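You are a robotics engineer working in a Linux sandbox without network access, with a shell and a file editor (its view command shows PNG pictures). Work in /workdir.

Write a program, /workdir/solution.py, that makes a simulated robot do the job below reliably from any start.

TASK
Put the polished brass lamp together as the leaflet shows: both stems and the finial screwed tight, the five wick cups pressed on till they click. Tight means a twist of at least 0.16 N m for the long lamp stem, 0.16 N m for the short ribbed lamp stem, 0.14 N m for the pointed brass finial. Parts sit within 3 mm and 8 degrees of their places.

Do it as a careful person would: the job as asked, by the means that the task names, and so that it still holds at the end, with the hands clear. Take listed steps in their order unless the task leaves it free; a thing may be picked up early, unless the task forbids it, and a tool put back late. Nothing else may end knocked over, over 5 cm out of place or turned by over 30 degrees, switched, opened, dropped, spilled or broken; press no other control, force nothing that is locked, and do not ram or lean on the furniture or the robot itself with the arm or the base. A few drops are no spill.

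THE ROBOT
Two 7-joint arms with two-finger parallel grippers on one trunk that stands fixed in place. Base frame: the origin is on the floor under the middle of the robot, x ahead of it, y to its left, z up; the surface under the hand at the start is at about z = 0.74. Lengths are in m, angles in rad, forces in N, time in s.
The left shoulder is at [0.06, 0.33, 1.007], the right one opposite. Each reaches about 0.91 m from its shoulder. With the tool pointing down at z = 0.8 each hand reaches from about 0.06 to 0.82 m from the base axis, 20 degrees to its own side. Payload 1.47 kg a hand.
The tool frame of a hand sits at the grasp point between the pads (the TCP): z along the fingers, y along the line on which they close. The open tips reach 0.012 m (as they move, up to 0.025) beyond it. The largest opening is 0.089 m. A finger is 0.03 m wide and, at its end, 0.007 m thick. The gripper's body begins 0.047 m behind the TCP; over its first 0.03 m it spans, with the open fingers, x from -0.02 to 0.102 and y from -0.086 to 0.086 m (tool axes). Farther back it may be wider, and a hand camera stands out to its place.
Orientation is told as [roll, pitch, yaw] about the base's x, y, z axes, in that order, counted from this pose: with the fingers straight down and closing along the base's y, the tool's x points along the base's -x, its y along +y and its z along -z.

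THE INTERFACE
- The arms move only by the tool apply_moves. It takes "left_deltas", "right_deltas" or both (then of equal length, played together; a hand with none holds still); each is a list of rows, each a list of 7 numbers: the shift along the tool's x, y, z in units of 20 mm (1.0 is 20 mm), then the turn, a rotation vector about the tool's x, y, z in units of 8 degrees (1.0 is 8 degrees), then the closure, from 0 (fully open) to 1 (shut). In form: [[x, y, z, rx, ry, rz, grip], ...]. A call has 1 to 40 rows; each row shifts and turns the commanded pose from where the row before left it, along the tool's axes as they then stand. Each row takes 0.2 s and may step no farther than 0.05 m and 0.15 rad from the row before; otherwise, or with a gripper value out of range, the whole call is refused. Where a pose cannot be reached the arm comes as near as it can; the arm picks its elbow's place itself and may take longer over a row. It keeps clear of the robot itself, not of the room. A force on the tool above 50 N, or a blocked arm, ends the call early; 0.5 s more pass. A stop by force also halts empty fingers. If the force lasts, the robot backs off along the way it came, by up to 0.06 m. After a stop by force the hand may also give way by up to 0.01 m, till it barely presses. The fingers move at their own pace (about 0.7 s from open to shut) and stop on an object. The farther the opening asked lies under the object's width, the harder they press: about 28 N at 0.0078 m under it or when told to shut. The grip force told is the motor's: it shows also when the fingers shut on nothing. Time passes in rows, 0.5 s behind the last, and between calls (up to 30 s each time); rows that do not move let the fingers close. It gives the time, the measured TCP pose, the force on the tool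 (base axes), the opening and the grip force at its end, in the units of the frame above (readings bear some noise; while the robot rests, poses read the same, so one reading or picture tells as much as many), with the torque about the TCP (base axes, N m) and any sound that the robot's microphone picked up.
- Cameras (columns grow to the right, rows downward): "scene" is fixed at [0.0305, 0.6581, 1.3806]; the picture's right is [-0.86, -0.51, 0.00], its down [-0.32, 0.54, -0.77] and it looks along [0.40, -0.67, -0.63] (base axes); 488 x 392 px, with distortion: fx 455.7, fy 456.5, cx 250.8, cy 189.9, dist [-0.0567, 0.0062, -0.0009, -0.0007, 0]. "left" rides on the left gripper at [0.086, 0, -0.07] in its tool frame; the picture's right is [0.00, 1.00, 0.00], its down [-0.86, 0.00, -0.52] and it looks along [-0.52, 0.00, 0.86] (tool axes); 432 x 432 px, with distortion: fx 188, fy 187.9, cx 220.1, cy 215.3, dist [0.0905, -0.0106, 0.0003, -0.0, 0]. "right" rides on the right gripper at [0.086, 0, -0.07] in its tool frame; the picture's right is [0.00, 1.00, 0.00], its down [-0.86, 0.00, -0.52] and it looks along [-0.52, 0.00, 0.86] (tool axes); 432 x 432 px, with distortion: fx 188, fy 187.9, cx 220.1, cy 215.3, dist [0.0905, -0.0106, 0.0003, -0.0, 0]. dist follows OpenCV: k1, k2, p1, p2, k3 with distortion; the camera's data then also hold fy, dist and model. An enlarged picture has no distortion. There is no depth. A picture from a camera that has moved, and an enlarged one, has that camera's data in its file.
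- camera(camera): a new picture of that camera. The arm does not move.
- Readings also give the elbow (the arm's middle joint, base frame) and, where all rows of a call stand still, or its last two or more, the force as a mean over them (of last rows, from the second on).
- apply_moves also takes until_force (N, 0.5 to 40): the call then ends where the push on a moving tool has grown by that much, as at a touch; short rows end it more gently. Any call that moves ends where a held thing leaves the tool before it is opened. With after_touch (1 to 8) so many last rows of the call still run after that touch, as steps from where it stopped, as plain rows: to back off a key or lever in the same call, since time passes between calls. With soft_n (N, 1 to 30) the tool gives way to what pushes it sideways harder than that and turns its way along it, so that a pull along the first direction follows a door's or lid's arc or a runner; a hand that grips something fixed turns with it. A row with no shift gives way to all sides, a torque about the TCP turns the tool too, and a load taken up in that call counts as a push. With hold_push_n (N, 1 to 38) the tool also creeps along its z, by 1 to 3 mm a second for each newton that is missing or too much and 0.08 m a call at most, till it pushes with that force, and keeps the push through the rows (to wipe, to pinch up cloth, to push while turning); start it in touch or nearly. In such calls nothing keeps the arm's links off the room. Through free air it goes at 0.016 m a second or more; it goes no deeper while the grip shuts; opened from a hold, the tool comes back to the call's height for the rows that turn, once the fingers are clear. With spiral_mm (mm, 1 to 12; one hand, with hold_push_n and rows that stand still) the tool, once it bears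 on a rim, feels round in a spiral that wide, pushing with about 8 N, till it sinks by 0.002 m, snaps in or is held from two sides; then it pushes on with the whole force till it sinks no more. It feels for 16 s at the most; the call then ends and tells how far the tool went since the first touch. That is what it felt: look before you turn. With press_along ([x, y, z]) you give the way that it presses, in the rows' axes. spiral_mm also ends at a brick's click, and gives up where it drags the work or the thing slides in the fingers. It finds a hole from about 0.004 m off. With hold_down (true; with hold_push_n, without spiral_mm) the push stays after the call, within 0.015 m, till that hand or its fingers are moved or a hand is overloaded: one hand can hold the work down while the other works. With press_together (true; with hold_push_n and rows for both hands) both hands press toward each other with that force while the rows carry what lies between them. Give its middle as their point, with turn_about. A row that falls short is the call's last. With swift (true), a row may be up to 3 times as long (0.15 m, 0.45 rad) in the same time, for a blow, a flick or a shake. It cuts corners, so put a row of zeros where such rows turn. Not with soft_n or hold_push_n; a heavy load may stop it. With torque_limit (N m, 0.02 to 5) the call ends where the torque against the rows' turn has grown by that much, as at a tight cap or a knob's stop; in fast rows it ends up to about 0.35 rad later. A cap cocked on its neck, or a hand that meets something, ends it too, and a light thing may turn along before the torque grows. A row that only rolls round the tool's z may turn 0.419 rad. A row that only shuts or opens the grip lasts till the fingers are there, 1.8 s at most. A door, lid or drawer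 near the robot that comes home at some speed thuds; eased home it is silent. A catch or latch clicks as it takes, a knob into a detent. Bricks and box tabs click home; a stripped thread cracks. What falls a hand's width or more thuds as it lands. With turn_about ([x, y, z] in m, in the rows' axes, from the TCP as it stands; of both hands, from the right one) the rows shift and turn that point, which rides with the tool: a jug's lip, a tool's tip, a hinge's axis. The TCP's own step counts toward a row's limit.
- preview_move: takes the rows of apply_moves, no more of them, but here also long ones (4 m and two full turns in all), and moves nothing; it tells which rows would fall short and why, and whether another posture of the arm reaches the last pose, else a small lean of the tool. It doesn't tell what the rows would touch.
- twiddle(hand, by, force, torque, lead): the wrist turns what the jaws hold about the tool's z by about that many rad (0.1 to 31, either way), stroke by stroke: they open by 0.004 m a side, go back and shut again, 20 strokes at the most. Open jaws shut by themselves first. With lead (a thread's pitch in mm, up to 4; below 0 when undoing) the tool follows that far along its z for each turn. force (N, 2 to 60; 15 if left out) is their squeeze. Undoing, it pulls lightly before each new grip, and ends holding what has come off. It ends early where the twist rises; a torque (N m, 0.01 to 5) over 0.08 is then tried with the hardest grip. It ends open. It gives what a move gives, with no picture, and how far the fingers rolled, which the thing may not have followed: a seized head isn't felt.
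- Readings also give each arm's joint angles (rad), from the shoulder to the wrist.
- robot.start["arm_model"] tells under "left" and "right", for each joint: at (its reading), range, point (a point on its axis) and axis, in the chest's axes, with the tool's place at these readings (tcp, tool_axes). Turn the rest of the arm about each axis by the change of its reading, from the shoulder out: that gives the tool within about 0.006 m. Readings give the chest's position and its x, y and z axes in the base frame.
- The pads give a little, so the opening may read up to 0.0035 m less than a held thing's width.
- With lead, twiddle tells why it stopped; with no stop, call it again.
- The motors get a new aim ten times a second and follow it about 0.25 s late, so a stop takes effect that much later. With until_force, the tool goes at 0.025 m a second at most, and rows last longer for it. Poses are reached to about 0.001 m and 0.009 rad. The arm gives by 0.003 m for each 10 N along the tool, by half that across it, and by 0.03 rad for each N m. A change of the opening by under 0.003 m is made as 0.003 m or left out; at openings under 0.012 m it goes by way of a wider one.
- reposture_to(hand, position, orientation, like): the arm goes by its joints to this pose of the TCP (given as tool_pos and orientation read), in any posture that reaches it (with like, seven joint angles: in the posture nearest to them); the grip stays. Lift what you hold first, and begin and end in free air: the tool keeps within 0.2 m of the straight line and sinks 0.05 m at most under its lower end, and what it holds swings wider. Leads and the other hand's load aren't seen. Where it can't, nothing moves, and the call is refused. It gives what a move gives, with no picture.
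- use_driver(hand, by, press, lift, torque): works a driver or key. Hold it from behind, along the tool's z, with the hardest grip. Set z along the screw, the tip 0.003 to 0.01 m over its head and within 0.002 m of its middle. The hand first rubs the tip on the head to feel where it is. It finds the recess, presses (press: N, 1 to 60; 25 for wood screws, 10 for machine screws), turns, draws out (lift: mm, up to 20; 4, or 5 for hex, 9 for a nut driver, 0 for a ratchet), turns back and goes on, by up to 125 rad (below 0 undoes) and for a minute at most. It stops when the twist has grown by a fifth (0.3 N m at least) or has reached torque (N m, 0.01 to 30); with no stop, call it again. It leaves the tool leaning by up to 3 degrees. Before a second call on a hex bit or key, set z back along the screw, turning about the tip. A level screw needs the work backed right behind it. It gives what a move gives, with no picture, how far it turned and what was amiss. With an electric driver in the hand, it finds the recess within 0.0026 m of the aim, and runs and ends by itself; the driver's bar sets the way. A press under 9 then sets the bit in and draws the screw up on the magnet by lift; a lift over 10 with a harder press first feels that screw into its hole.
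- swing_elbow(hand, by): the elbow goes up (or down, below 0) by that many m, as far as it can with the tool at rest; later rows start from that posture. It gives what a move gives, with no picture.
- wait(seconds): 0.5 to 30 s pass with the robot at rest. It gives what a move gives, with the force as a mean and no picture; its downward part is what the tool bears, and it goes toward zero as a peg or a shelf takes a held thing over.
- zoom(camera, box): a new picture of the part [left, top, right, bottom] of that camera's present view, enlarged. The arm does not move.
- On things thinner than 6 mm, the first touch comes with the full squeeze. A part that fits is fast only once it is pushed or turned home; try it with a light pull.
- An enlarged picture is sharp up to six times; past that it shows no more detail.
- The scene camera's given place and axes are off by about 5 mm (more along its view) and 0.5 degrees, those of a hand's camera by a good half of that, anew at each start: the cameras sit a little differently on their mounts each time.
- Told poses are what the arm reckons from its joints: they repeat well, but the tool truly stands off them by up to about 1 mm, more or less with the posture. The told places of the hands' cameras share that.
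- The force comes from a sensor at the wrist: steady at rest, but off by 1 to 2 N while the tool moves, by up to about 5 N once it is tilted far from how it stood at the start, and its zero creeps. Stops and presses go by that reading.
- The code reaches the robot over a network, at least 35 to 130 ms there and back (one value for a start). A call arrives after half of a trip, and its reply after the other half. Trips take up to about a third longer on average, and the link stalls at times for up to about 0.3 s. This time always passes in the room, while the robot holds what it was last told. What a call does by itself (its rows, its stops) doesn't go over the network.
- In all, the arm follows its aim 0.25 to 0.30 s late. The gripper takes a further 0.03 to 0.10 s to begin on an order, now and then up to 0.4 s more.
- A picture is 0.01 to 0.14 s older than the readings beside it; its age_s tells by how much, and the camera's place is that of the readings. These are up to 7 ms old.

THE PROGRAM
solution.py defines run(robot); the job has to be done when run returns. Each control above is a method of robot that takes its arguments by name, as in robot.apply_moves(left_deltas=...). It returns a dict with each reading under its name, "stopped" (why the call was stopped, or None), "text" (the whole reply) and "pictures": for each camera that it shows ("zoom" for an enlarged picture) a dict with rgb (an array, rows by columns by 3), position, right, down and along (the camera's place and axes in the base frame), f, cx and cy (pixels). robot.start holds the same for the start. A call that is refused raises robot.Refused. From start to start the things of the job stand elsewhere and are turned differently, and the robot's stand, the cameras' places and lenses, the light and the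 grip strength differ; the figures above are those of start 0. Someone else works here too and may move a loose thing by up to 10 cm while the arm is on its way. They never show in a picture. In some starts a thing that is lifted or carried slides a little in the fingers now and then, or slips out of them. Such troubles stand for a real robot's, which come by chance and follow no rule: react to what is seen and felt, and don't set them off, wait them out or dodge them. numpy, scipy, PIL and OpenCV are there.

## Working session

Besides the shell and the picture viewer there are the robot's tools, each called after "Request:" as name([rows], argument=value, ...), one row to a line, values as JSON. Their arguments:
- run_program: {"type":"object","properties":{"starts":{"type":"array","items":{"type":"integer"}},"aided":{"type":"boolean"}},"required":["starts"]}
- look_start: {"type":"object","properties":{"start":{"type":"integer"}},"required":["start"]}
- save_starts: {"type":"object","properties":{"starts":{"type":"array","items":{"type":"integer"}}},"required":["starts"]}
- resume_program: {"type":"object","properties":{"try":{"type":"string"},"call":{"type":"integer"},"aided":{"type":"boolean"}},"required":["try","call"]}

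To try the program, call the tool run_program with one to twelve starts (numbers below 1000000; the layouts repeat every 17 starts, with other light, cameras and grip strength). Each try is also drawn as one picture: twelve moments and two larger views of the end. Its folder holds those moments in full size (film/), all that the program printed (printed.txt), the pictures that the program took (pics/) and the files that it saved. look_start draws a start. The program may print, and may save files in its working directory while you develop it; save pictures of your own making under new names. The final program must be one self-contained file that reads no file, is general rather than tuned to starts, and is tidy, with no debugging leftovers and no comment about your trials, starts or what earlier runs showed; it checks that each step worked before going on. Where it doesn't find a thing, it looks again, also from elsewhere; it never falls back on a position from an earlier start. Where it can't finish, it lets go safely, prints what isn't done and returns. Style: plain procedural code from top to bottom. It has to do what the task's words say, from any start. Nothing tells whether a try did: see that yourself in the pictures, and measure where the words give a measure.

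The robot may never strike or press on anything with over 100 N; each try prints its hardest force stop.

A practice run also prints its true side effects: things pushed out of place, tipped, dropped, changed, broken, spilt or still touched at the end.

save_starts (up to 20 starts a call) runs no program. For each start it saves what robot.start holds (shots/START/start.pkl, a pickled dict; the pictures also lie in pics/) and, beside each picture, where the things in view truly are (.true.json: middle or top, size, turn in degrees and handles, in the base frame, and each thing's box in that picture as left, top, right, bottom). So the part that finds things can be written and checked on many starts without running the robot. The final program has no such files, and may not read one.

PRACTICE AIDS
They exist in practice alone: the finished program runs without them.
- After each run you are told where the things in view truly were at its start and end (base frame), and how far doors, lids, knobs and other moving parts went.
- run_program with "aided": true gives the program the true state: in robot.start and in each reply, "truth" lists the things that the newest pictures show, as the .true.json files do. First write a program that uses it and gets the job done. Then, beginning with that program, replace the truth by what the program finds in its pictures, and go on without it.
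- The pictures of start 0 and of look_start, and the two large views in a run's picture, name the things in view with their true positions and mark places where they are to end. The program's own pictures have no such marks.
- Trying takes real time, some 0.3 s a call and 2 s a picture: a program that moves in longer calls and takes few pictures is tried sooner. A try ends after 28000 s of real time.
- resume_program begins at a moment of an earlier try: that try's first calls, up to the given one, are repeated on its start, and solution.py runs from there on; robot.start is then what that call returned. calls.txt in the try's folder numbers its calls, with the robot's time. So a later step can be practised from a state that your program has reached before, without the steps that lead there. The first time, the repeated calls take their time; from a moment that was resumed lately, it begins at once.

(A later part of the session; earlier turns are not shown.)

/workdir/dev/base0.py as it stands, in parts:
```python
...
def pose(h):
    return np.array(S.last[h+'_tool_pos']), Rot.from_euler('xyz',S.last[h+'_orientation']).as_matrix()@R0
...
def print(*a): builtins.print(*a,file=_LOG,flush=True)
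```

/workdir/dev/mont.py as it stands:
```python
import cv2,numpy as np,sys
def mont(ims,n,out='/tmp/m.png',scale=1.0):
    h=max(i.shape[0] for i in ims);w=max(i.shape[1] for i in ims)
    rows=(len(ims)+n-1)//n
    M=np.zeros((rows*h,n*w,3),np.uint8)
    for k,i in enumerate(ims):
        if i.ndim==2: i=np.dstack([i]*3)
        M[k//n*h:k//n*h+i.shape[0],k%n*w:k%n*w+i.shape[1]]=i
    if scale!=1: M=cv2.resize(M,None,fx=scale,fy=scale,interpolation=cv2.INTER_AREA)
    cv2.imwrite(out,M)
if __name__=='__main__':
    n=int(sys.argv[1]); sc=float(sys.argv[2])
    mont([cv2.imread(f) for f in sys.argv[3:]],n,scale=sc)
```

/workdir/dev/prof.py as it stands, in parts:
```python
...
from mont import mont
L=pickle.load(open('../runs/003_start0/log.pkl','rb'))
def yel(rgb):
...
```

View /tmp/m.png

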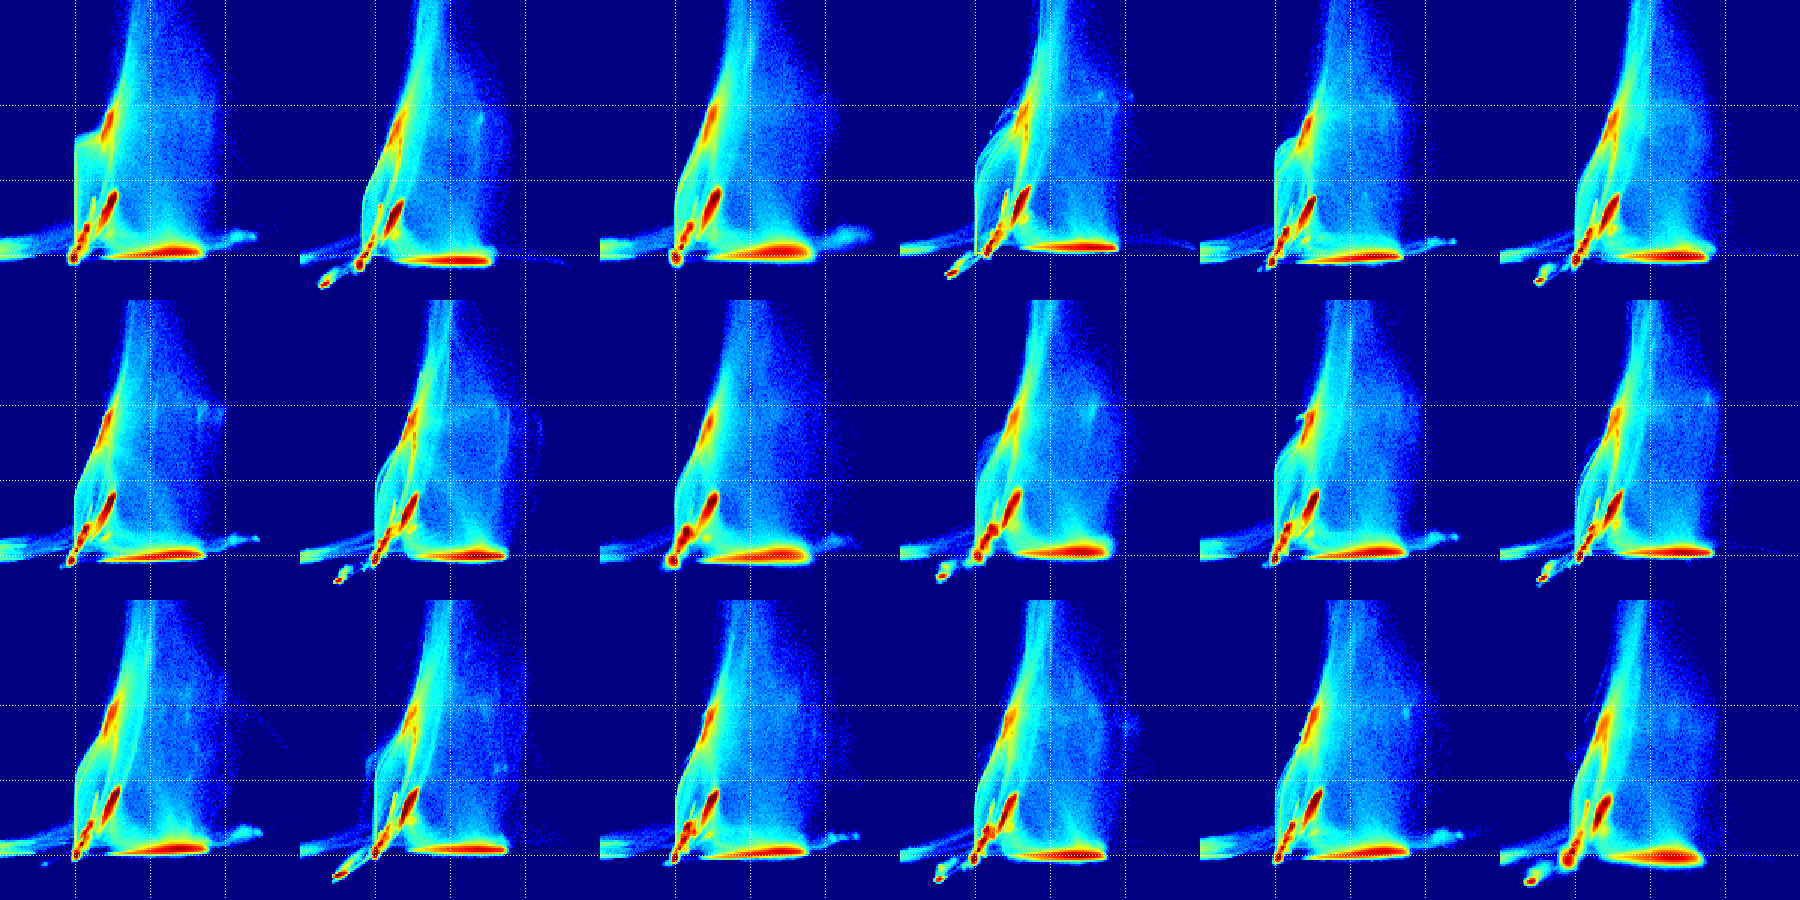

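```bash
cd /workdir/dev; cat > s1_base.py <<'E'
"""Assemble the brass oil lamp.

The hand cameras find the parts by fitting their outlines. Parts that lie are stood up first;
then each one is taken from above and put on the lamp in the order of the leaflet.
Lengths are in metres, but the outlines of the parts are given in millimetres.
"""
from types import SimpleNamespace as Record

import cv2
import numpy as np
from scipy import ndimage
from scipy.optimize import least_squares

HANDS = ("left", "right")
SIDE = {"left": 1, "right": -1}
UP = np.array([0.0, 0.0, 1.0])
FINGERS_DOWN = np.diag([-1.0, 1.0, -1.0])
FIFTH = 2 * np.pi / 5

# Outlines as (height, radius).
OUTLINES = {
    "foot": [(0, 68), (4, 68), (4, 64), (8, 62), (30, 22), (36, 16.5), (38, 20), (42, 20), (46, 17),
             (46, 5), (92, 5), (94, 4)],
    "dish": [(0, 56), (10, 63.5), (10, 12), (20, 12)],
    "bead": [(0, 11), (2, 13.5), (5, 15.3), (10, 16), (15, 15.3), (18, 13.5), (20, 11)],
    "long": [(0, 16), (4, 16), (20, 9), (24, 9), (29, 15), (49, 15), (56, 9), (63, 9), (67, 14), (70, 14),
             (70, 5), (114, 5), (122, 4)],
    "ring": [(0, 12), (24, 12)],
    "short": [(0, 16), (4, 16), (15, 10), (18, 14.5), (23, 14.5), (25, 13), (27, 14.5), (30, 14.5), (32, 13),
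              (34, 14.5), (39, 14.5), (41, 11), (44, 13), (44, 5), (66, 5), (74, 4)],
    "cup": [(0, 10), (2, 10), (7, 7), (12, 14), (17, 17), (26, 17.3)],
    "bowl": [(0, 20), (6, 31), (13, 35), (13, 12), (22, 12)],
    "finial": [(0, 12), (2, 12), (13, 9), (17, 13.5), (30, 13.5), (46, 4), (56, 1)],
}
PEG_OUTLINE = [(4, 3), (15, 3), (15, 9), (17, 9), (17, 3.2), (24, 3.2)]
PEG_RADIUS = 0.056
ARM_RADIUS, ARM_HEIGHT = 3.0, 4.0
LIP = [(30, -7, 13), (30, 7, 13), (41, -2, 13), (41, 2, 13), (28, 0, 5)]
COUNTS = {"foot": 1, "dish": 1, "bead": 2, "long": 1, "ring": 1, "short": 1, "cup": 5, "bowl": 1, "finial": 1}
# The tilt at which a part rests when it lies on its side.
LYING_TILT = {"long": 1.6, "short": 1.6, "finial": 1.55, "cup": 1.15, "bead": 1.57}

TABLE_HEIGHT = 0.74
BOARD_THICKNESS = 0.012
MAP_CORNER = np.array([0.0, -0.7])
MAP_CELL = 0.002
MAP_SIZE = (500, 700)

BACKGROUND, BRASS, UNKNOWN = 0, 1, 2

state = Record()


# ---------------------------------------------------------------- geometry

def rot(vector):
    return cv2.Rodrigues(np.asarray(vector, float))[0]


def rotvec(matrix):
    return cv2.Rodrigues(matrix)[0].ravel()


def norm(vector):
    return float(np.linalg.norm(vector))


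def heading(angle):
    return np.array([np.cos(angle), np.sin(angle), 0.0])


def wrap(angle, period=2 * np.pi):
    return (angle + period / 2) % period - period / 2


def tilt_of(thing):
    return float(np.arccos(np.clip(thing.R[2, 2], -1, 1)))


def yaw_of(thing):
    return float(np.arctan2(thing.R[1, 0], thing.R[0, 0]))


def circle(height, radius, count):
    angles = np.arange(count) * 2 * np.pi / count
    return np.stack([radius * np.cos(angles), radius * np.sin(angles), np.full(count, height)], 1) / 1000


def revolve(outline):
    """The convex pieces of a turned body, and points that cover its skin."""
    outline = np.array(outline, float)
    runs = [[outline[0]]]
    for before, here, after in zip(outline, outline[1:], [*outline[2:], None]):
        runs[-1].append(here)
        if after is not None:
            a, b = here - before, after - here
            if a[0] * b[1] - a[1] * b[0] > 0:
                runs.append([here])
    pieces = [np.vstack([circle(z, r, int(10 * np.sqrt(r))) for z, r in run]) for run in runs]
    closed = np.vstack([[outline[0, 0], 0], outline, [outline[-1, 0], 0]])
    skin = [circle(z, r, int(4.5 * r) + 1) for a, b in zip(closed, closed[1:])
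            for z, r in np.linspace(a, b, int(norm(b - a) / 1.4) + 2)[1:]]
    return pieces, np.vstack(skin)


def make_shape(pieces, skin):
    points = np.vstack(pieces)
    return Record(pieces=pieces, points=points, ends=np.cumsum([0] + [len(p) for p in pieces]), skin=skin,
                  middle=np.array([0, 0, points[:, 2].max() / 2]))


def part_shape(kind):
    pieces, skin = revolve(OUTLINES[kind])
    extras = []
    if kind == "ring":
        extras = [(revolve(PEG_OUTLINE), np.eye(3), [PEG_RADIUS, 0, 0]),
                  (revolve([(0, ARM_RADIUS), (PEG_RADIUS * 1000, ARM_RADIUS)]), rot([0, np.pi / 2, 0]),
                   [0, 0, ARM_HEIGHT / 1000])]
    if kind == "bowl":
        lip = np.array(LIP) / 1000
        extras = [(([lip], np.vstack([np.linspace(a, b, 8) for a in lip for b in lip])), np.eye(3), [0, 0, 0])]
    for k in range(5):
        turn = rot(UP * k * FIFTH)
        for (more_pieces, more_skin), R, p in extras:
            pieces += [(piece @ R.T + p) @ turn.T for piece in more_pieces]
            skin = np.vstack([skin, (more_skin @ R.T + p) @ turn.T])
    return make_shape(pieces, skin)


SHAPES = {kind: part_shape(kind) for kind in OUTLINES}


def new_thing(kind, p, R):
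    """A part with the middle of its base at p and its axis along the last column of R."""
    return Record(kind=kind, shape=SHAPES[kind], p=np.array(p, float), R=R)


def copy_of(thing, **changes):
    return Record(**{**vars(thing), **changes})


def middle_of(thing):
    return thing.p + thing.R @ thing.shape.middle


def corners_of(thing):
    return thing.shape.points @ thing.R.T + thing.p


def to_cells(points):
    cells = np.round((np.asarray(points)[..., :2] - MAP_CORNER) / MAP_CELL).astype(int)
    return np.clip(cells[..., 0], 0, MAP_SIZE[0] - 1), np.clip(cells[..., 1], 0, MAP_SIZE[1] - 1)


def cell_points(height):
    i, j = np.indices(MAP_SIZE)
    return np.stack([MAP_CORNER[0] + i * MAP_CELL, MAP_CORNER[1] + j * MAP_CELL, np.full(MAP_SIZE, height)], -1)


def box_corners(x, y, z):
    return np.array([(a, b, c) for a in x for b in y for c in z], float)


def tip_reach(width):
    """How far the finger tips stand beyond the TCP at this opening."""
    return float(np.interp(width, [0.032, 0.06, 0.089], [0.025, 0.021, 0.012]))


E
cat > s2_see.py <<'E'
# ---------------------------------------------------------------- pictures

CAMERA_PLACE = np.array([0.086, 0.0, -0.07])
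CAMERA_AXES = np.array([[0.0, 1.0, 0.0], [-0.856, 0.0, -0.517], [-0.517, 0.0, 0.856]])
WOOD_COLOUR = np.array([0.22, 0.33])
BRASS_YELLOW = 0.58


def colours(rgb):
    """Redness and yellowness of each pixel; neither depends on how bright the light is."""
    soft = cv2.GaussianBlur(rgb.astype(np.float32), (0, 0), 0.8) + 6
    return np.log(soft[..., 0] / soft[..., 1]), np.log(soft[..., 1] / soft[..., 2]), soft


def colour_cast(rgb):
    red, yellow, soft = colours(rgb)
    wood = (abs(red - WOOD_COLOUR[0]) < 0.13) & (abs(yellow - WOOD_COLOUR[1]) < 0.15) & (soft[..., 1] > 70)
    if wood.sum() < 1000:
        return np.zeros(2)
    return np.array([np.median(red[wood]), np.median(yellow[wood])]) - WOOD_COLOUR


def make_view(hand, picture, width):
    """Sorts the pixels of an undistorted picture into brass, background and unknown."""
    view = Record(hand=hand, told_place=np.array(picture["position"]), f=picture["f"],
                  told_axes=np.array([picture["right"], picture["down"], picture["along"]]),
                  lens=np.array([[picture["f"], 0, picture["cx"]], [0, picture["f"], picture["cy"]], [0, 0, 1]]))
    aim_view(view)
    red, yellow, soft = colours(picture["rgb"])
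    red, yellow = red - state.cast[hand][0], yellow - state.cast[hand][1]
    brass = (yellow > BRASS_YELLOW) & (soft[..., 0] > 28)
    view.cue = soft[..., 1] - np.float32(np.exp(BRASS_YELLOW + state.cast[hand][1])) * soft[..., 2]
    view.felt = (red > 0.36) & (yellow < 0.2) & (soft[..., 0] > 40)
    view.wood = (abs(red - WOOD_COLOUR[0]) < 0.1) & (abs(yellow - WOOD_COLOUR[1]) < 0.12) & (soft[..., 0] > 60)
    patches, count = ndimage.label(~brass & (soft[..., 0] > 225) & (soft[..., 1] > 215))
    rim = ndimage.grey_dilation(patches, size=5) * (patches == 0)
    on_brass = np.bincount(rim[brass], minlength=count + 1) > 0.4 * np.bincount(rim.ravel(), minlength=count + 1)
    view.glare = on_brass[patches] & (patches > 0)
    view.label = brass.astype(np.uint8)
    view.hidden = picture["rgb"].max(2) == 0
    view.hidden = cv2.morphologyEx(view.hidden.astype(np.uint8), cv2.MORPH_OPEN, np.ones((9, 9), np.uint8))
    view.hidden = cv2.dilate(view.hidden, np.ones((5, 5), np.uint8))
    tip = tip_reach(width)
    boxes = [box_corners((-0.03, 0.02), (-0.1, 0.1), (-0.07, -0.043))]
    for side in (-1, 1):
        boxes.append(box_corners((-0.018, 0.018), side * (width / 2 + np.array([-0.001, 0.016])), (-0.03, tip + 0.003)))
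        boxes.append(box_corners((-0.018, 0.018), side * (width / 2 + np.array([-0.012, 0.045])), (-0.05, tip - 0.04)))
    for box in boxes:
        seen = (box - CAMERA_PLACE) @ CAMERA_AXES.T @ view.lens.T
        cv2.fillConvexPoly(view.hidden, cv2.convexHull(np.int32(seen[:, :2] / seen[:, 2:])), 1)
    view.hidden = view.hidden > 0
    view.label[view.glare | view.hidden] = UNKNOWN
    return view


def aim_view(view):
    """Corrects the told pose of the camera by what is known of its mount."""
    mount = state.mount[view.hand]
    view.place = view.told_place + mount[:3] @ view.told_axes
    view.axes = rot(mount[3:]).T @ view.told_axes
    view.matrix = view.lens @ view.axes


def stitch(tiles, f):
    """Joins enlarged pictures from one camera pose into one wide picture."""
    cx, cy, size = 1.05 * f, 1.05 * f, (int(2.1 * f), int(1.45 * f))
    canvas = np.zeros((size[1], size[0], 3), np.uint8)
    for tile in tiles:
        scale = f / tile["f"]
        warp = np.array([[scale, 0, cx - scale * tile["cx"]], [0, scale, cy - scale * tile["cy"]]])
        part = cv2.warpAffine(tile["rgb"], warp, size, borderMode=cv2.BORDER_REPLICATE)
        inside = cv2.warpAffine(np.ones(tile["rgb"].shape[:2], np.uint8), warp, size, flags=cv2.INTER_NEAREST)
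        fresh = (inside > 0) | ((cv2.dilate(inside, np.ones((9, 9), np.uint8)) > 0) & (canvas.max(2) == 0))
        canvas[fresh] = part[fresh]
    return {**tiles[0], "rgb": canvas, "f": f, "cx": cx, "cy": cy}


def project(view, points):
    seen = (points - view.place) @ view.matrix.T
    depth = np.maximum(seen[..., 2], 0.01)
    return seen[..., :2] / depth[..., None], depth


def sample(image, pixels, outside, smooth=False):
    return cv2.remap(image, pixels.astype(np.float32), None, cv2.INTER_LINEAR if smooth else cv2.INTER_NEAREST,
                     borderMode=cv2.BORDER_CONSTANT, borderValue=outside)


def in_sight(view, point):
    pixel, depth = project(view, point)
    column, row = np.round(pixel).astype(int)
    rows, columns = view.label.shape
    return 0 <= column < columns and 0 <= row < rows and depth > 0.03 and not view.hidden[row, column]


# ---------------------------------------------------------------- fitting outlines

def draw(view, thing, shift=0.0):
    """The silhouette of a thing: its mask, the mask's corner in the picture, and the corners of its pieces."""
    points = corners_of(thing) + shift
    pixels = project(view, points)[0]
    size = np.array(view.label.shape[::-1])
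    corner = np.clip(pixels.min(0) - 4, 0, size - 1).astype(int)
    far = np.clip(pixels.max(0) + 5, corner + 1, size).astype(int)
    mask = np.zeros((far - corner)[::-1], np.uint8)
    fine = np.int32((pixels - corner) * 16)
    hulls = []
    for start, end in zip(thing.shape.ends, thing.shape.ends[1:]):
        hulls.append(start + cv2.convexHull(fine[start:end], returnPoints=False).ravel())
        cv2.fillConvexPoly(mask, fine[hulls[-1]], 1, shift=4)
    return mask, corner, points, pixels, hulls


def window(image, mask, corner):
    return image[corner[1]:corner[1] + mask.shape[0], corner[0]:corner[0] + mask.shape[1]]


def rim_of(view, thing, shift):
    """Evenly spaced points on the edge of a silhouette, with their pixels and outward directions."""
    mask, corner, points, pixels, hulls = draw(view, thing, shift)
    first = np.concatenate(hulls)
    second = np.concatenate([np.append(hull[1:], hull[0]) for hull in hulls])
    along = pixels[second] - pixels[first]
    length = np.hypot(along[:, 0], along[:, 1]) + 1e-9
    total = np.cumsum(length)
    marks = np.arange(0, total[-1], 0.0015 * view.f / project(view, middle_of(thing))[1])
    k = np.searchsorted(total, marks)
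    share = (1 - (total[k] - marks) / length[k])[:, None]
    points = points[first[k]] * (1 - share) + points[second[k]] * share
    pixels, depth = project(view, points)
    outward = along[k, ::-1] * [1, -1] / length[k, None]
    free = sample(mask, (pixels + 2 * outward - corner)[None], 1)[0] == 0
    return points[free], pixels[free], outward[free], depth[free]


def find_edges(view, pixels, outward, reach):
    """How many pixels outward of each rim point the brass ends; NaN where no edge is within reach."""
    steps = np.arange(-reach - 1, reach + 2)
    label = sample(view.label, pixels[:, None] + steps[:, None] * outward[:, None], UNKNOWN)
    inner, outer = label == BRASS, label == BACKGROUND
    edge = inner[:, :-3] & inner[:, 1:-2] & outer[:, 2:-1] & outer[:, 3:]
    places = steps[1:-2] + 0.5
    offset = places[np.where(edge, abs(places), 1e3).argmin(1)]
    near = offset[:, None] + np.arange(-2.5, 3)
    cue = sample(view.cue, pixels[:, None] + near[..., None] * outward[:, None], 0, smooth=True)
    level = np.clip((cue - cue[:, -1:]) / np.maximum(cue[:, :1] - cue[:, -1:], 1), 0, 1)
    offset = offset - 3 + level.sum(1)
    centre = slice(reach - 1, reach + 4)
    judged = (label[:, centre] != UNKNOWN).all(1) & ~inner[:, reach + 1:reach + 5].all(1)
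    return np.where(edge.any(1), offset, np.nan), judged


def fit(thing, views, spread, slack=0.0006, reach=0.006, frame=np.eye(3)):
    """Moves a copy of the thing until its outline meets the edges of the brass in all views.

    spread tells how far it may shift along and turn about the axes of frame; slack, how far each
    camera may stand off its pose. The copy tells the share of its rim that was met (match), the
    length of that rim (seen) and where each view alone would put its middle (sightings).
    """
    start, thing = thing, copy_of(thing)
    views = [view for view in views if in_sight(view, middle_of(thing))] or views
    extra = np.zeros((len(views), 3))
    stiffness = np.diag(1 / np.concatenate([spread, np.tile([slack, slack, 0.0002], len(views))]))
    stiffness[:3, :3] = stiffness[:3, :3] @ frame.T
    stiffness[3:6, 3:6] = stiffness[3:6, 3:6] @ frame.T
    for reach in np.geomspace(reach, 0.0015, 5 + int(reach / 0.0015)):
        middle = middle_of(thing)
        rows = [stiffness]
        gaps = [-stiffness @ np.concatenate([middle - middle_of(start), rotvec(thing.R @ start.R.T), extra.ravel()])]
        met, judged_count, weights = 0, 0, np.zeros(len(views))
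        for k, view in enumerate(views):
            shift = extra[k, :2] @ view.axes[:2]
            points, pixels, outward, depth = rim_of(view, thing, shift)
            if len(points) == 0:
                continue
            offset, judged = find_edges(view, pixels, outward, int(reach * view.f / depth.mean()) + 3)
            normal = outward @ view.matrix[:2] - (outward * pixels).sum(1)[:, None] * view.matrix[2]
            scale = np.linalg.norm(normal, axis=1)
            normal /= scale[:, None]
            gap = offset * depth / scale - extra[k, 2]
            found = np.isfinite(gap)
            close = found & (abs(np.nan_to_num(gap)) < 0.0004 + 0.5 * depth / scale)
            met, judged_count, weights[k] = met + close.sum(), judged_count + (judged | close).sum(), close.sum()
            block = np.zeros((found.sum(), len(stiffness)))
            block[:, :3] = normal[found]
            block[:, 3:6] = np.cross(points[found] - shift - middle, normal[found])
            block[:, 6 + 3 * k:8 + 3 * k] = normal[found] @ view.axes[:2].T
            block[:, 8 + 3 * k] = 1
            weight = 1 / np.sqrt(1 + (gap[found] / (0.3 * reach)) ** 2) / 0.0006
            rows.append(block * weight[:, None])
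            gaps.append(gap[found] * weight)
        rows, gaps = np.vstack(rows), np.concatenate(gaps)
        step = np.linalg.solve(rows.T @ rows, rows.T @ gaps)
        thing.R = rot(step[3:6]) @ thing.R
        thing.p = middle + step[:3] - thing.R @ thing.shape.middle
        extra += step[6:].reshape(-1, 3)
    thing.match, thing.seen = met / max(judged_count, 1), met * 0.0015
    thing.sightings = [Record(view=view, shift=more[:2] @ view.axes[:2], growth=more[2], weight=weight)
                       for view, more, weight in zip(views, extra, weights)]
    return thing


E
cat > vt.py <<'E'
import pickle,sys,time,json
import numpy as np,cv2
from mont import mont
np.set_printoptions(precision=2,suppress=True,linewidth=170)
def load(*files):
    g={}
    exec(compile(''.join(open(f).read() for f in files),'sol','exec'),g); return g
def overlay(g,view,things,rgb,shifts=None):
    im=np.ascontiguousarray(rgb[...,::-1]).copy()
    for t in things:
        sh=np.zeros(3)
        for s in getattr(t,'sightings',[]):
            if s.view is view: sh=s.shift
        P,u,n,d=g['rim_of'](view,t,sh)
        for a in u: cv2.circle(im,tuple(np.int32(a*16)),8,(255,255,0),-1,cv2.LINE_AA,4)
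    return im
E
cat > t1.py <<'E'
from vt import *
g=load('s1_base.py','s2_see.py'); globals().update({k:v for k,v in g.items() if not k.startswith('__')})
L=pickle.load(open('../runs/003_start0/log.pkl','rb'))
state.mount={h:np.zeros(6) for h in HANDS}; state.cast={h:colour_cast([e for e in L if e['cam']==h and 'box' not in e][0]['pic']['rgb']) for h in HANDS}
print(state.cast)
C=dict(ring=(.299,.243,.764),dish=(.513,.258,.762),long=(.423,.115,.766),bead=(.327,.107,.762),foot=(.429,.01,.799),short=(.44,-.091,.766),bowl=(.513,-.204,.763),cup=(.492,-.12,.765),cupt=(.477,-.333,.755),finial=(.326,-.382,.754))
ims=[];out={}
for tag,c in C.items():
    E=[e for e in L if e['tag']==tag]; V=[make_view(e['cam'],e['pic'],0.089) for e in E]
    kind=tag.replace('cupt','cup'); best=None; t0=time.time()
    lying=tag in('long','short','finial','cupt')
    for a in (np.arange(12)*np.pi/6 if lying else np.arange(4)*FIFTH/4 if kind in('ring','bowl') else [0]):
        R=rot(UP*a)@rot([0,LYING_TILT[kind]*lying,0])
        t=fit(new_thing(kind,c-R@SHAPES[kind].middle,R),V,[.01]*3+[.3]*3,slack=0.002)
        if best is None or t.seen>best.seen: best=t
    t=fit(best,V,[.01]*3+[.3]*3,slack=0.002,reach=0.003)
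    print(tag,'%.2f %.2f'%(t.match,t.seen),(middle_of(t)-c)*1e3,round(np.degrees(tilt_of(t)),1),np.array([s.growth for s in t.sightings])*1e3,'%.2fs'%(time.time()-t0))
    ims.append(overlay(g,V[1],[t],E[1]['pic']['rgb']))
mont(ims,5,scale=0.9)
E
python3 t1.py
```

```text
{'left': array([0.01, 0.01]), 'right': array([-0.1 , -0.07])}Traceback (most recent call last):
  File "/workdir/dev/t1.py", line 13, in <module>
    R=rot(UP*a)@rot([0,LYING_TILT[kind]*lying,0])
                       ~~~~~~~~~~^^^^^^
KeyError: 'ring'
```

View /tmp/m.png

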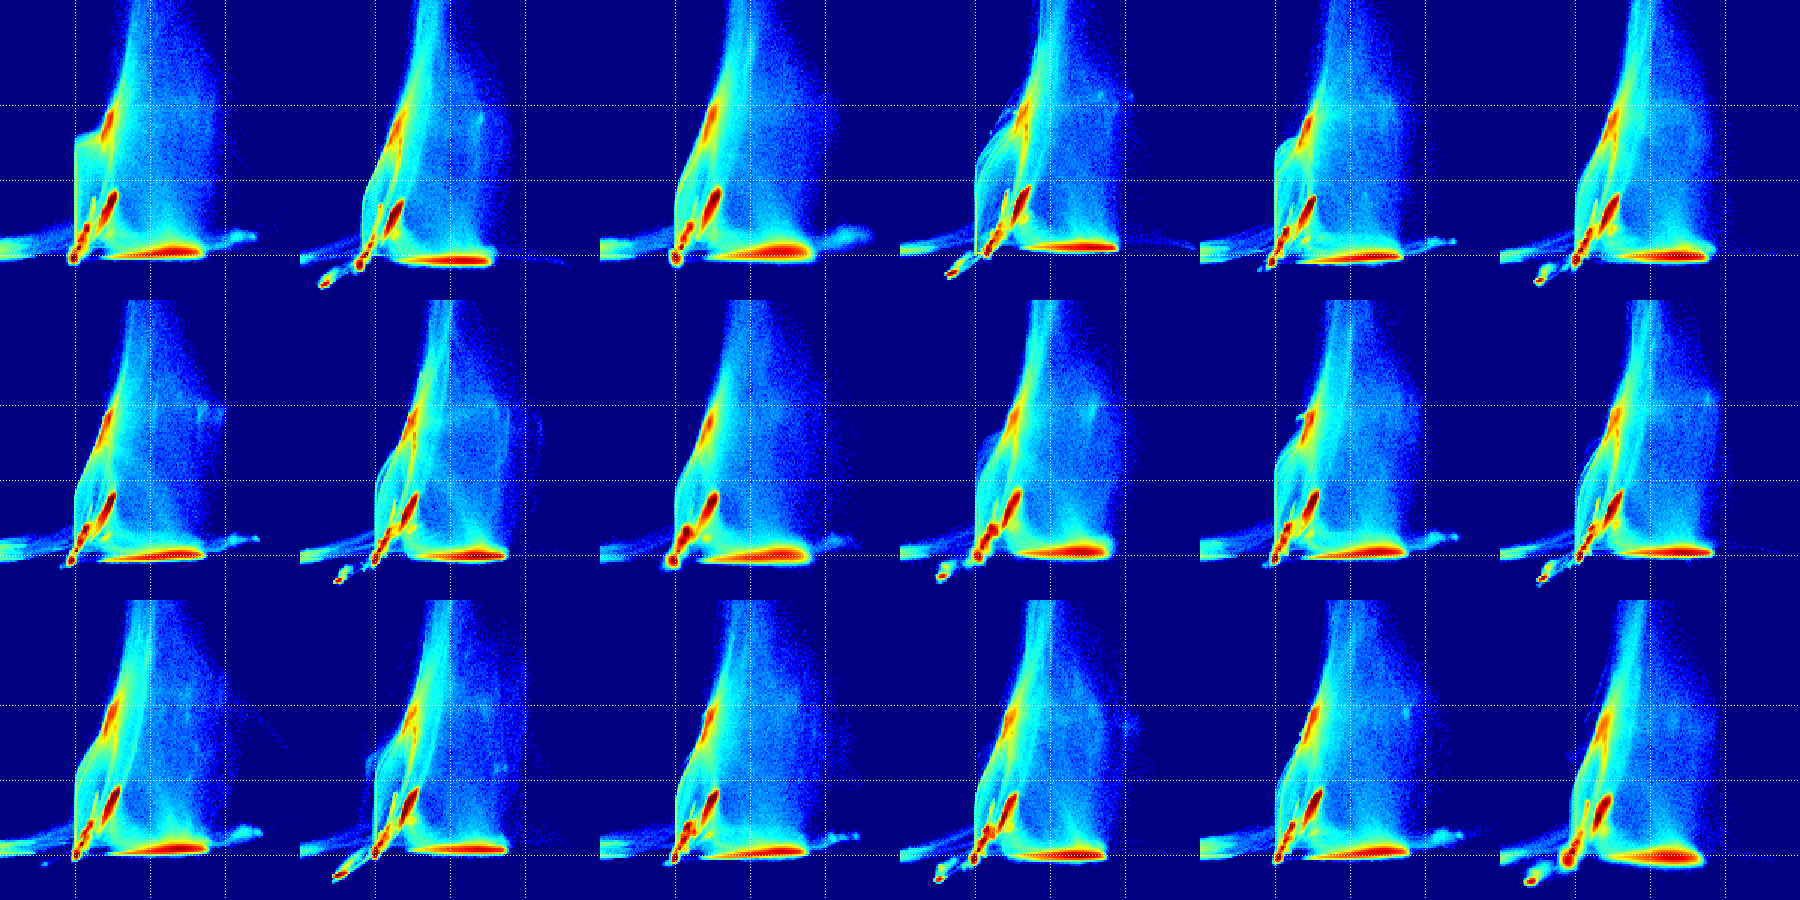

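```bash
cd /workdir/dev; sed -i 's/LYING_TILT\[kind\]\*lying/LYING_TILT.get(kind,0)*lying/' t1.py; python3 t1.py
```

```text
{'left': array([0.01, 0.01]), 'right': array([-0.1 , -0.07])}
ring 0.90 1.64 [4.65 1.69 0.09] 0.2 [ 0.35  0.21 -0.01] 0.19s
dish 0.91 0.97 [-2.6  -0.04  3.79] 0.7 [ 0.2   0.09 -0.41] 0.03s
long 0.84 0.67 [-1.34 -0.32 -0.17] 91.5 [-0.19 -0.23 -0.35] 0.25s
bead 0.94 0.28 [-0.5  -0.1  -1.23] 3.2 [ 0.1   0.06 -0.29] 0.02s
foot 0.86 0.84 [-0.55  0.19  1.88] 0.5 [ 0.19  0.02 -0.32] 0.04s
short 0.70 0.40 [-2.9  -0.84  2.7 ] 93.2 [-0.07 -0.26 -0.16] 0.24s
bowl 0.43 0.20 [-14.9   -2.53  19.59] 0.4 [-0.14  0.34  0.02] 0.09s
cup 0.91 0.06 [-12.22  -1.45   4.69] 1.0 [0.02] 0.01s
cupt 0.99 0.32 [-5.15 -0.87  7.77] 67.7 [0.46 0.37 0.42] 0.16s
finial 0.99 0.44 [-2.66 -0.62  4.51] 89.6 [0.08 0.02 0.06] 0.17s
```

```bash
cd /workdir/dev; cat > s3_find.py <<'E'
# ---------------------------------------------------------------- finding the parts

FREE = [0.008, 0.008, 0.008, 0.3, 0.3, 0.3]
LEVEL = [0.008, 0.008, 0.0002, 0.002, 0.002, 0.3]
# Where along its axis a part is thickest.
WAIST = {"long": 0.039, "short": 0.028, "finial": 0.0235, "cup": 0.02, "bead": 0.01}


def overhead(view, image, height):
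    """Lays a mask of the picture out on the map, as if all that it shows lay at this height."""
    cells = np.column_stack([[0, MAP_CELL, 0], [MAP_CELL, 0, 0], np.append(MAP_CORNER, height) - view.place])
    flat = cv2.warpPerspective(image.astype(np.uint8), view.matrix @ cells, MAP_SIZE[::-1],
                               flags=cv2.INTER_NEAREST | cv2.WARP_INVERSE_MAP)
    steep = np.zeros(MAP_SIZE, np.uint8)
    row, column = to_cells(view.place)
    cv2.circle(steep, (int(column), int(row)), int(1.7 * (view.place[2] - height) / MAP_CELL), 1, -1)
    return flat & steep


def disc(radius):
    size = 2 * int(round(radius / MAP_CELL)) + 1
    return cv2.getStructuringElement(cv2.MORPH_ELLIPSE, (size, size))


def largest_patch(mask):
    patches = ndimage.label(mask)[0]
    return (patches == np.bincount(patches[patches > 0], minlength=2).argmax()) & (patches > 0)


def map_ground(views):
    """Maps the bare table, the felt board, and whatever else stands there, such as the leaflet."""
    top = state.table_height + BOARD_THICKNESS
    felt = sum(overhead(view, view.felt & ~view.hidden, top) for view in views)
    wood = sum(overhead(view, view.wood & ~view.hidden, state.table_height) for view in views)
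    felt = largest_patch(cv2.morphologyEx(np.uint8(felt > 2 * wood), cv2.MORPH_OPEN, disc(0.004)))
    board = np.zeros(MAP_SIZE, np.uint8)
    if felt.any():
        cv2.fillConvexPoly(board, np.int32(cv2.boxPoints(cv2.minAreaRect(cv2.findNonZero(np.uint8(felt)))).round()), 1)
    brass = sum(overhead(view, (view.label == BRASS) | view.glare, state.table_height + 0.005) for view in views)
    looks = sum(overhead(view, ~view.hidden, state.table_height + 0.005) for view in views)
    bare = cv2.morphologyEx(np.uint8(wood > 0), cv2.MORPH_OPEN, disc(0.004)) | board | ((brass == looks) & (looks > 1))
    bare = largest_patch(cv2.morphologyEx(bare, cv2.MORPH_CLOSE, disc(0.012)))
    # What is neither table nor board counts as a steep bank that rises away from the robot.
    other = cv2.morphologyEx(np.uint8(~bare), cv2.MORPH_OPEN, disc(0.02)) > 0
    other[:to_cells([0.4, 0])[0]] = False
    behind = np.cumsum(np.cumsum(other, axis=0) > 0, axis=0) * MAP_CELL
    state.bank = np.where(behind > 0, np.minimum(0.02 + 2.2 * behind, 0.28), 0)
    state.table = ndimage.binary_fill_holes(bare) & (behind == 0)
    state.floor = state.table_height + BOARD_THICKNESS * board


def cover(view, things, margin=0.002):
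    """The pixels that these things take up."""
    taken = np.zeros(view.label.shape, np.uint8)
    for thing in things:
        mask, corner = draw(view, thing)[:2]
        window(taken, mask, corner)[...] |= mask
    size = 2 * int(margin * view.f / (view.place[2] - state.table_height) + 1) + 1
    return cv2.dilate(taken, np.ones((size, size), np.uint8)) > 0


def explained(thing, views):
    """The area of brass, not yet taken, that a thing accounts for, less a fine for background inside it."""
    shifts = {id(sighting.view): sighting.shift for sighting in getattr(thing, "sightings", [])}
    area = 0.0
    for view in views:
        mask, corner = draw(view, thing, shifts.get(id(view), 0.0))[:2]
        area += float((window(view.worth, mask, corner) * mask).sum()) * (project(view, thing.p)[1] / view.f) ** 2
    return area


def guesses(kind, point):
    """The ways in which a part of this kind could rest with its thickest place above the point."""
    floor = state.floor[to_cells(point)]
    turns = np.arange(6) * FIFTH / 6 if len(state.shapes[kind].pieces) > 5 and kind not in WAIST else [0]
    poses = [(rot(UP * angle), 0) for angle in turns]
    if kind in WAIST:
        poses += [(rot(UP * angle) @ rot([0, LYING_TILT[kind], 0]), WAIST[kind]) for angle in np.arange(16) * np.pi / 8]
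    if kind in ("cup", "dish", "bowl", "ring"):
        poses += [(rot(UP * angle) @ rot([0, np.pi, 0]), 0) for angle in turns]
    for R, waist in poses:
        thing = new_thing(kind, point - waist * R[:, 2], R)
        thing.p[2] += floor - corners_of(thing)[:, 2].min()
        yield thing


def recognise(point, views, kinds, slack):
    """The part that best accounts for the brass around the point, or None."""
    views = sorted([view for view in views if in_sight(view, point)], key=lambda view: norm(view.place - point))[:6]
    best = None
    for kind in kinds:
        ranked = sorted(guesses(kind, point), key=lambda thing: -explained(thing, views[:3]))
        for guess in ranked[:3]:
            if explained(guess, views[:3]) < (0.25 * best.area * min(1, 3 / len(views)) if best else -2e-4):
                break
            thing = fit(guess, views, FREE, slack, reach=0.008)
            thing.area = explained(thing, views) * (0.5 + thing.match)
            if thing.match > 0.55 and thing.seen > 0.04 and thing.area > (best.area if best else 1e-4):
                best = thing
    return best


def settle_level(thing, views, slack):
    """Refits a part that stands flat on the board or the table as standing exactly so."""
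    level = min((state.table_height, state.table_height + BOARD_THICKNESS), key=lambda z: abs(z - thing.p[2]))
    if tilt_of(thing) > 0.15 or abs(level - thing.p[2]) > 0.005:
        return copy_of(thing, level=False)
    guess = copy_of(thing, p=np.append(middle_of(thing)[:2], level), R=rot(UP * yaw_of(thing)))
    flat = fit(guess, views, LEVEL, slack, reach=0.003)
    return copy_of(flat, level=True) if flat.seen > 0.9 * thing.seen else copy_of(thing, level=False)


def find_things(views, known, kinds, slack):
    """Parts of these kinds in the views, beside the known ones."""
    found, tried = [], np.zeros(MAP_SIZE, np.uint8)
    height = state.table_height + 0.02
    for view in views:
        view.taken = cover(view, known)
    while True:
        votes, looks = 0, 0
        for view in views:
            brass = ((view.label == BRASS) | view.glare) & ~view.taken & ~view.hidden
            view.worth = brass.astype(np.int8) - 2 * (view.label == BACKGROUND).astype(np.int8)
            votes = votes + overhead(view, brass, height)
            looks = looks + overhead(view, ~view.hidden & ~view.taken, height)
        unexplained = (votes > 0.6 * looks) & state.table & (tried == 0)
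        thickness = cv2.distanceTransform(np.uint8(unexplained), cv2.DIST_L2, 5) * MAP_CELL
        if thickness.max() < 0.008:
            return found
        row, column = np.unravel_index(cv2.GaussianBlur(thickness, (0, 0), 1.5).argmax(), MAP_SIZE)
        point = np.append(MAP_CORNER + MAP_CELL * np.array([row, column]), height)
        thing = recognise(point, views, kinds, slack)
        cv2.circle(tried, (int(column), int(row)), int(thickness.max() / MAP_CELL) + 1, 1, -1)
        if thing:
            found.append(settle_level(thing, views, slack))
            for view in views:
                view.taken |= cover(view, found[-1:], 0.002 + slack)


def calibrate(things, views):
    """Finds how the cameras sit on their mounts, so that all views agree on where the things are."""
    index = {id(view): k for k, view in enumerate(views)}
    sightings = [(k, index[id(s.view)], s.view.axes @ (middle_of(thing) + s.shift - s.view.place))
                 for k, thing in enumerate(things) for s in thing.sightings if s.weight > 40]
    which, where, rays = (np.array(column) for column in zip(*sightings))
    middles = np.array([middle_of(thing) for thing in things])
    flat = [k for k, thing in enumerate(things) if thing.level]
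    above_table = np.array([middles[k, 2] - state.table_height for k in flat])

    def misfit(x):
        mounts, table = dict(zip(HANDS, x[:12].reshape(2, 6))), x[12]
        moved, wobble = np.split(x[13:].reshape(-1, 3), [len(things)])
        places = np.array([view.told_place + mounts[view.hand][:3] @ view.told_axes for view in views]) + wobble
        axes = np.array([rot(mounts[view.hand][3:]).T @ view.told_axes for view in views])
        seen = np.einsum("nij,nj->ni", axes[where], (middles + moved)[which] - places[where])
        off = seen[:, :2] - rays[:, :2] * seen[:, 2:] / rays[:, 2:]
        return np.concatenate([off.ravel() / 0.0003, wobble.ravel() / 0.0005, [table / 0.001],
                               x[:12] / np.tile([0.004] * 3 + [0.007] * 3, 2),
                               ((middles + moved)[flat, 2] - above_table - TABLE_HEIGHT - table) / 0.0004,
                               moved.ravel() / 0.02])

    x = least_squares(misfit, np.zeros(13 + 3 * len(things) + 3 * len(views)), loss="soft_l1", f_scale=2.0,
                      x_scale=0.001).x
    state.mount, state.table_height = dict(zip(HANDS, x[:12].reshape(2, 6))), TABLE_HEIGHT + x[12]
    for view in views:
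        aim_view(view)
    return np.sqrt(np.mean(misfit(x)[:2*len(rays)]**2))*0.3, x[13+3*len(things):].reshape(-1,3)


E
sed -i 's/    return Record(kind=kind, shape=SHAPES\[kind\], p=np.array(p, float), R=R)/    return Record(kind=kind, shape=state.shapes[kind], p=np.array(p, float), R=R, level=False)/' s1_base.py
cat >> vt.py <<'E'
NAMES={'wide drip dish':'dish','brass bead':'bead','five-armed lamp ring':'ring','five-lipped oil bowl':'bowl','long lamp stem':'long','short ribbed lamp stem':'short','small wick cup':'cup','pointed brass finial':'finial','brass lamp foot':'foot'}
def survey_views(g,k):
    state=g['state']; L=pickle.load(open(f'../runs/011_start{k}/log.pkl','rb'))
    state.mount={h:np.zeros(6) for h in g['HANDS']}; state.shapes=dict(g['SHAPES']); state.table_height=0.74
    state.cast={h:g['colour_cast']([e for e in L if e['cam']==h][0]['pic']['rgb']) for h in g['HANDS']}
    V=[]
    for tag in sorted({e['tag'] for e in L}):
        E=[e for e in L if e['tag']==tag and 'box' in e]
        pic=g['stitch']([e['pic'] for e in E],560.); v=g['make_view'](E[0]['cam'],pic,0.089); v.rgb=pic['rgb']; v.tag=tag; V.append(v)
    T={}
    for e in L:
        for t in e['truth'] or []:
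            if t['name'] in NAMES: T[tuple(t['centre'])]=(NAMES[t['name']],t['tilt'])
    return V,T
def compare(g,things,T):
    s=[];used=set()
    for t in things:
        m=g['middle_of'](t); c=min(T,key=lambda c:np.linalg.norm(m-c)); used.add(c)
        s.append('%s%s%s m%.2f %s t%d/%d'%(t.kind,'' if T[c][0]==t.kind else '!='+T[c][0],'L' if t.level else '',t.match,np.round((m-c)*1e3,1),round(np.degrees(g['tilt_of'](t))),T[c][1]))
    return s,[T[c] for c in T if c not in used]
E
cat > t2.py <<'E'
from vt import *
g=load('s1_base.py','s2_see.py','s3_find.py'); globals().update({k:v for k,v in g.items() if not k.startswith('__')})
for k in map(int,sys.argv[1:]):
    t0=time.time(); V,T=survey_views(g,k); t1=time.time()
    map_ground(V); th=find_things(V,[],list(COUNTS),0.003); t2=time.time()
    r=calibrate(th,V); t3=time.time()
    th=[settle_level(fit(t,V,FREE,0.002),V,0.002) for t in th]
    r=calibrate(th,V)
    map_ground(V)
    th=[settle_level(fit(t,V,FREE),V,0.0006) for t in th]
    s,miss=compare(g,th,T)
    print(k,'times %.1f %.1f %.1f'%(t1-t0,t2-t1,t3-t2),'rms %.2f wob'%r[0],r[1].std(0)*1e3,'table %.4f'%state.table_height,[state.mount[h]*1e3 for h in HANDS],'missing',miss)
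    if len(sys.argv)<3: print('\n'.join(s))
    pickle.dump((th,dict(state.mount),state.table_height),open(f'/tmp/fit{k}.pkl','wb')) if 0 else 0
m=np.dstack([state.table*120,(state.floor>0.745)*120,state.bank*900]).astype(np.uint8)
for t in th: m[to_cells(t.shape.skin@t.R.T+t.p)]=255
a=overlay(g,V[1],th,V[1].rgb); a[V[1].hidden]//=2; a[V[1].glare]=(255,0,255)
M=np.zeros((812,1176+700,3),np.uint8); M[:,:1176]=a; M[:500,1176:]=m; cv2.imwrite('/tmp/m.png',M)
E
python3 t2.py 6
```

```text
6 times 3.1 5.4 0.3 rms 0.31 wob [0.33 0.27 0.29] table 0.7400 [array([ 1.4 , -0.98, -0.44, -3.18,  1.99, -2.3 ]), array([ 1.26,  0.32,  0.78, -7.06, -5.16,  3.5 ])] missing [('ring', 0)]
footL m0.88 [-0.9 -0.2  0.2] t0/0
dishL m0.90 [ 0.1 -0.5  0.3] t0/0
bowl m0.33 [-1.3 -2.   9. ] t8/0
cupL m0.85 [-0.8 -0.2  0. ] t0/0
long m0.87 [-1.2  0.  -1.2] t91/91
cupL m0.86 [-0.7 -0.4  0.1] t0/0
beadL m0.96 [-0.9 -0.6  0. ] t0/0
cupL m0.77 [-0.8 -0.1  0. ] t0/0
cupL m0.88 [-0.9 -0.2 -0. ] t0/0
finial m0.79 [-1.  -0.4 -1.2] t117/116
bead!=cup m0.65 [ 0.3 -6.2  2. ] t69/64
short m0.61 [-0.8 -0.9 -0. ] t94/93
bead!=finial m0.62 [  60.2 -150.6   12.4] t77/116
bead m0.82 [-0.5 -0.6  0.4] t30/0
```

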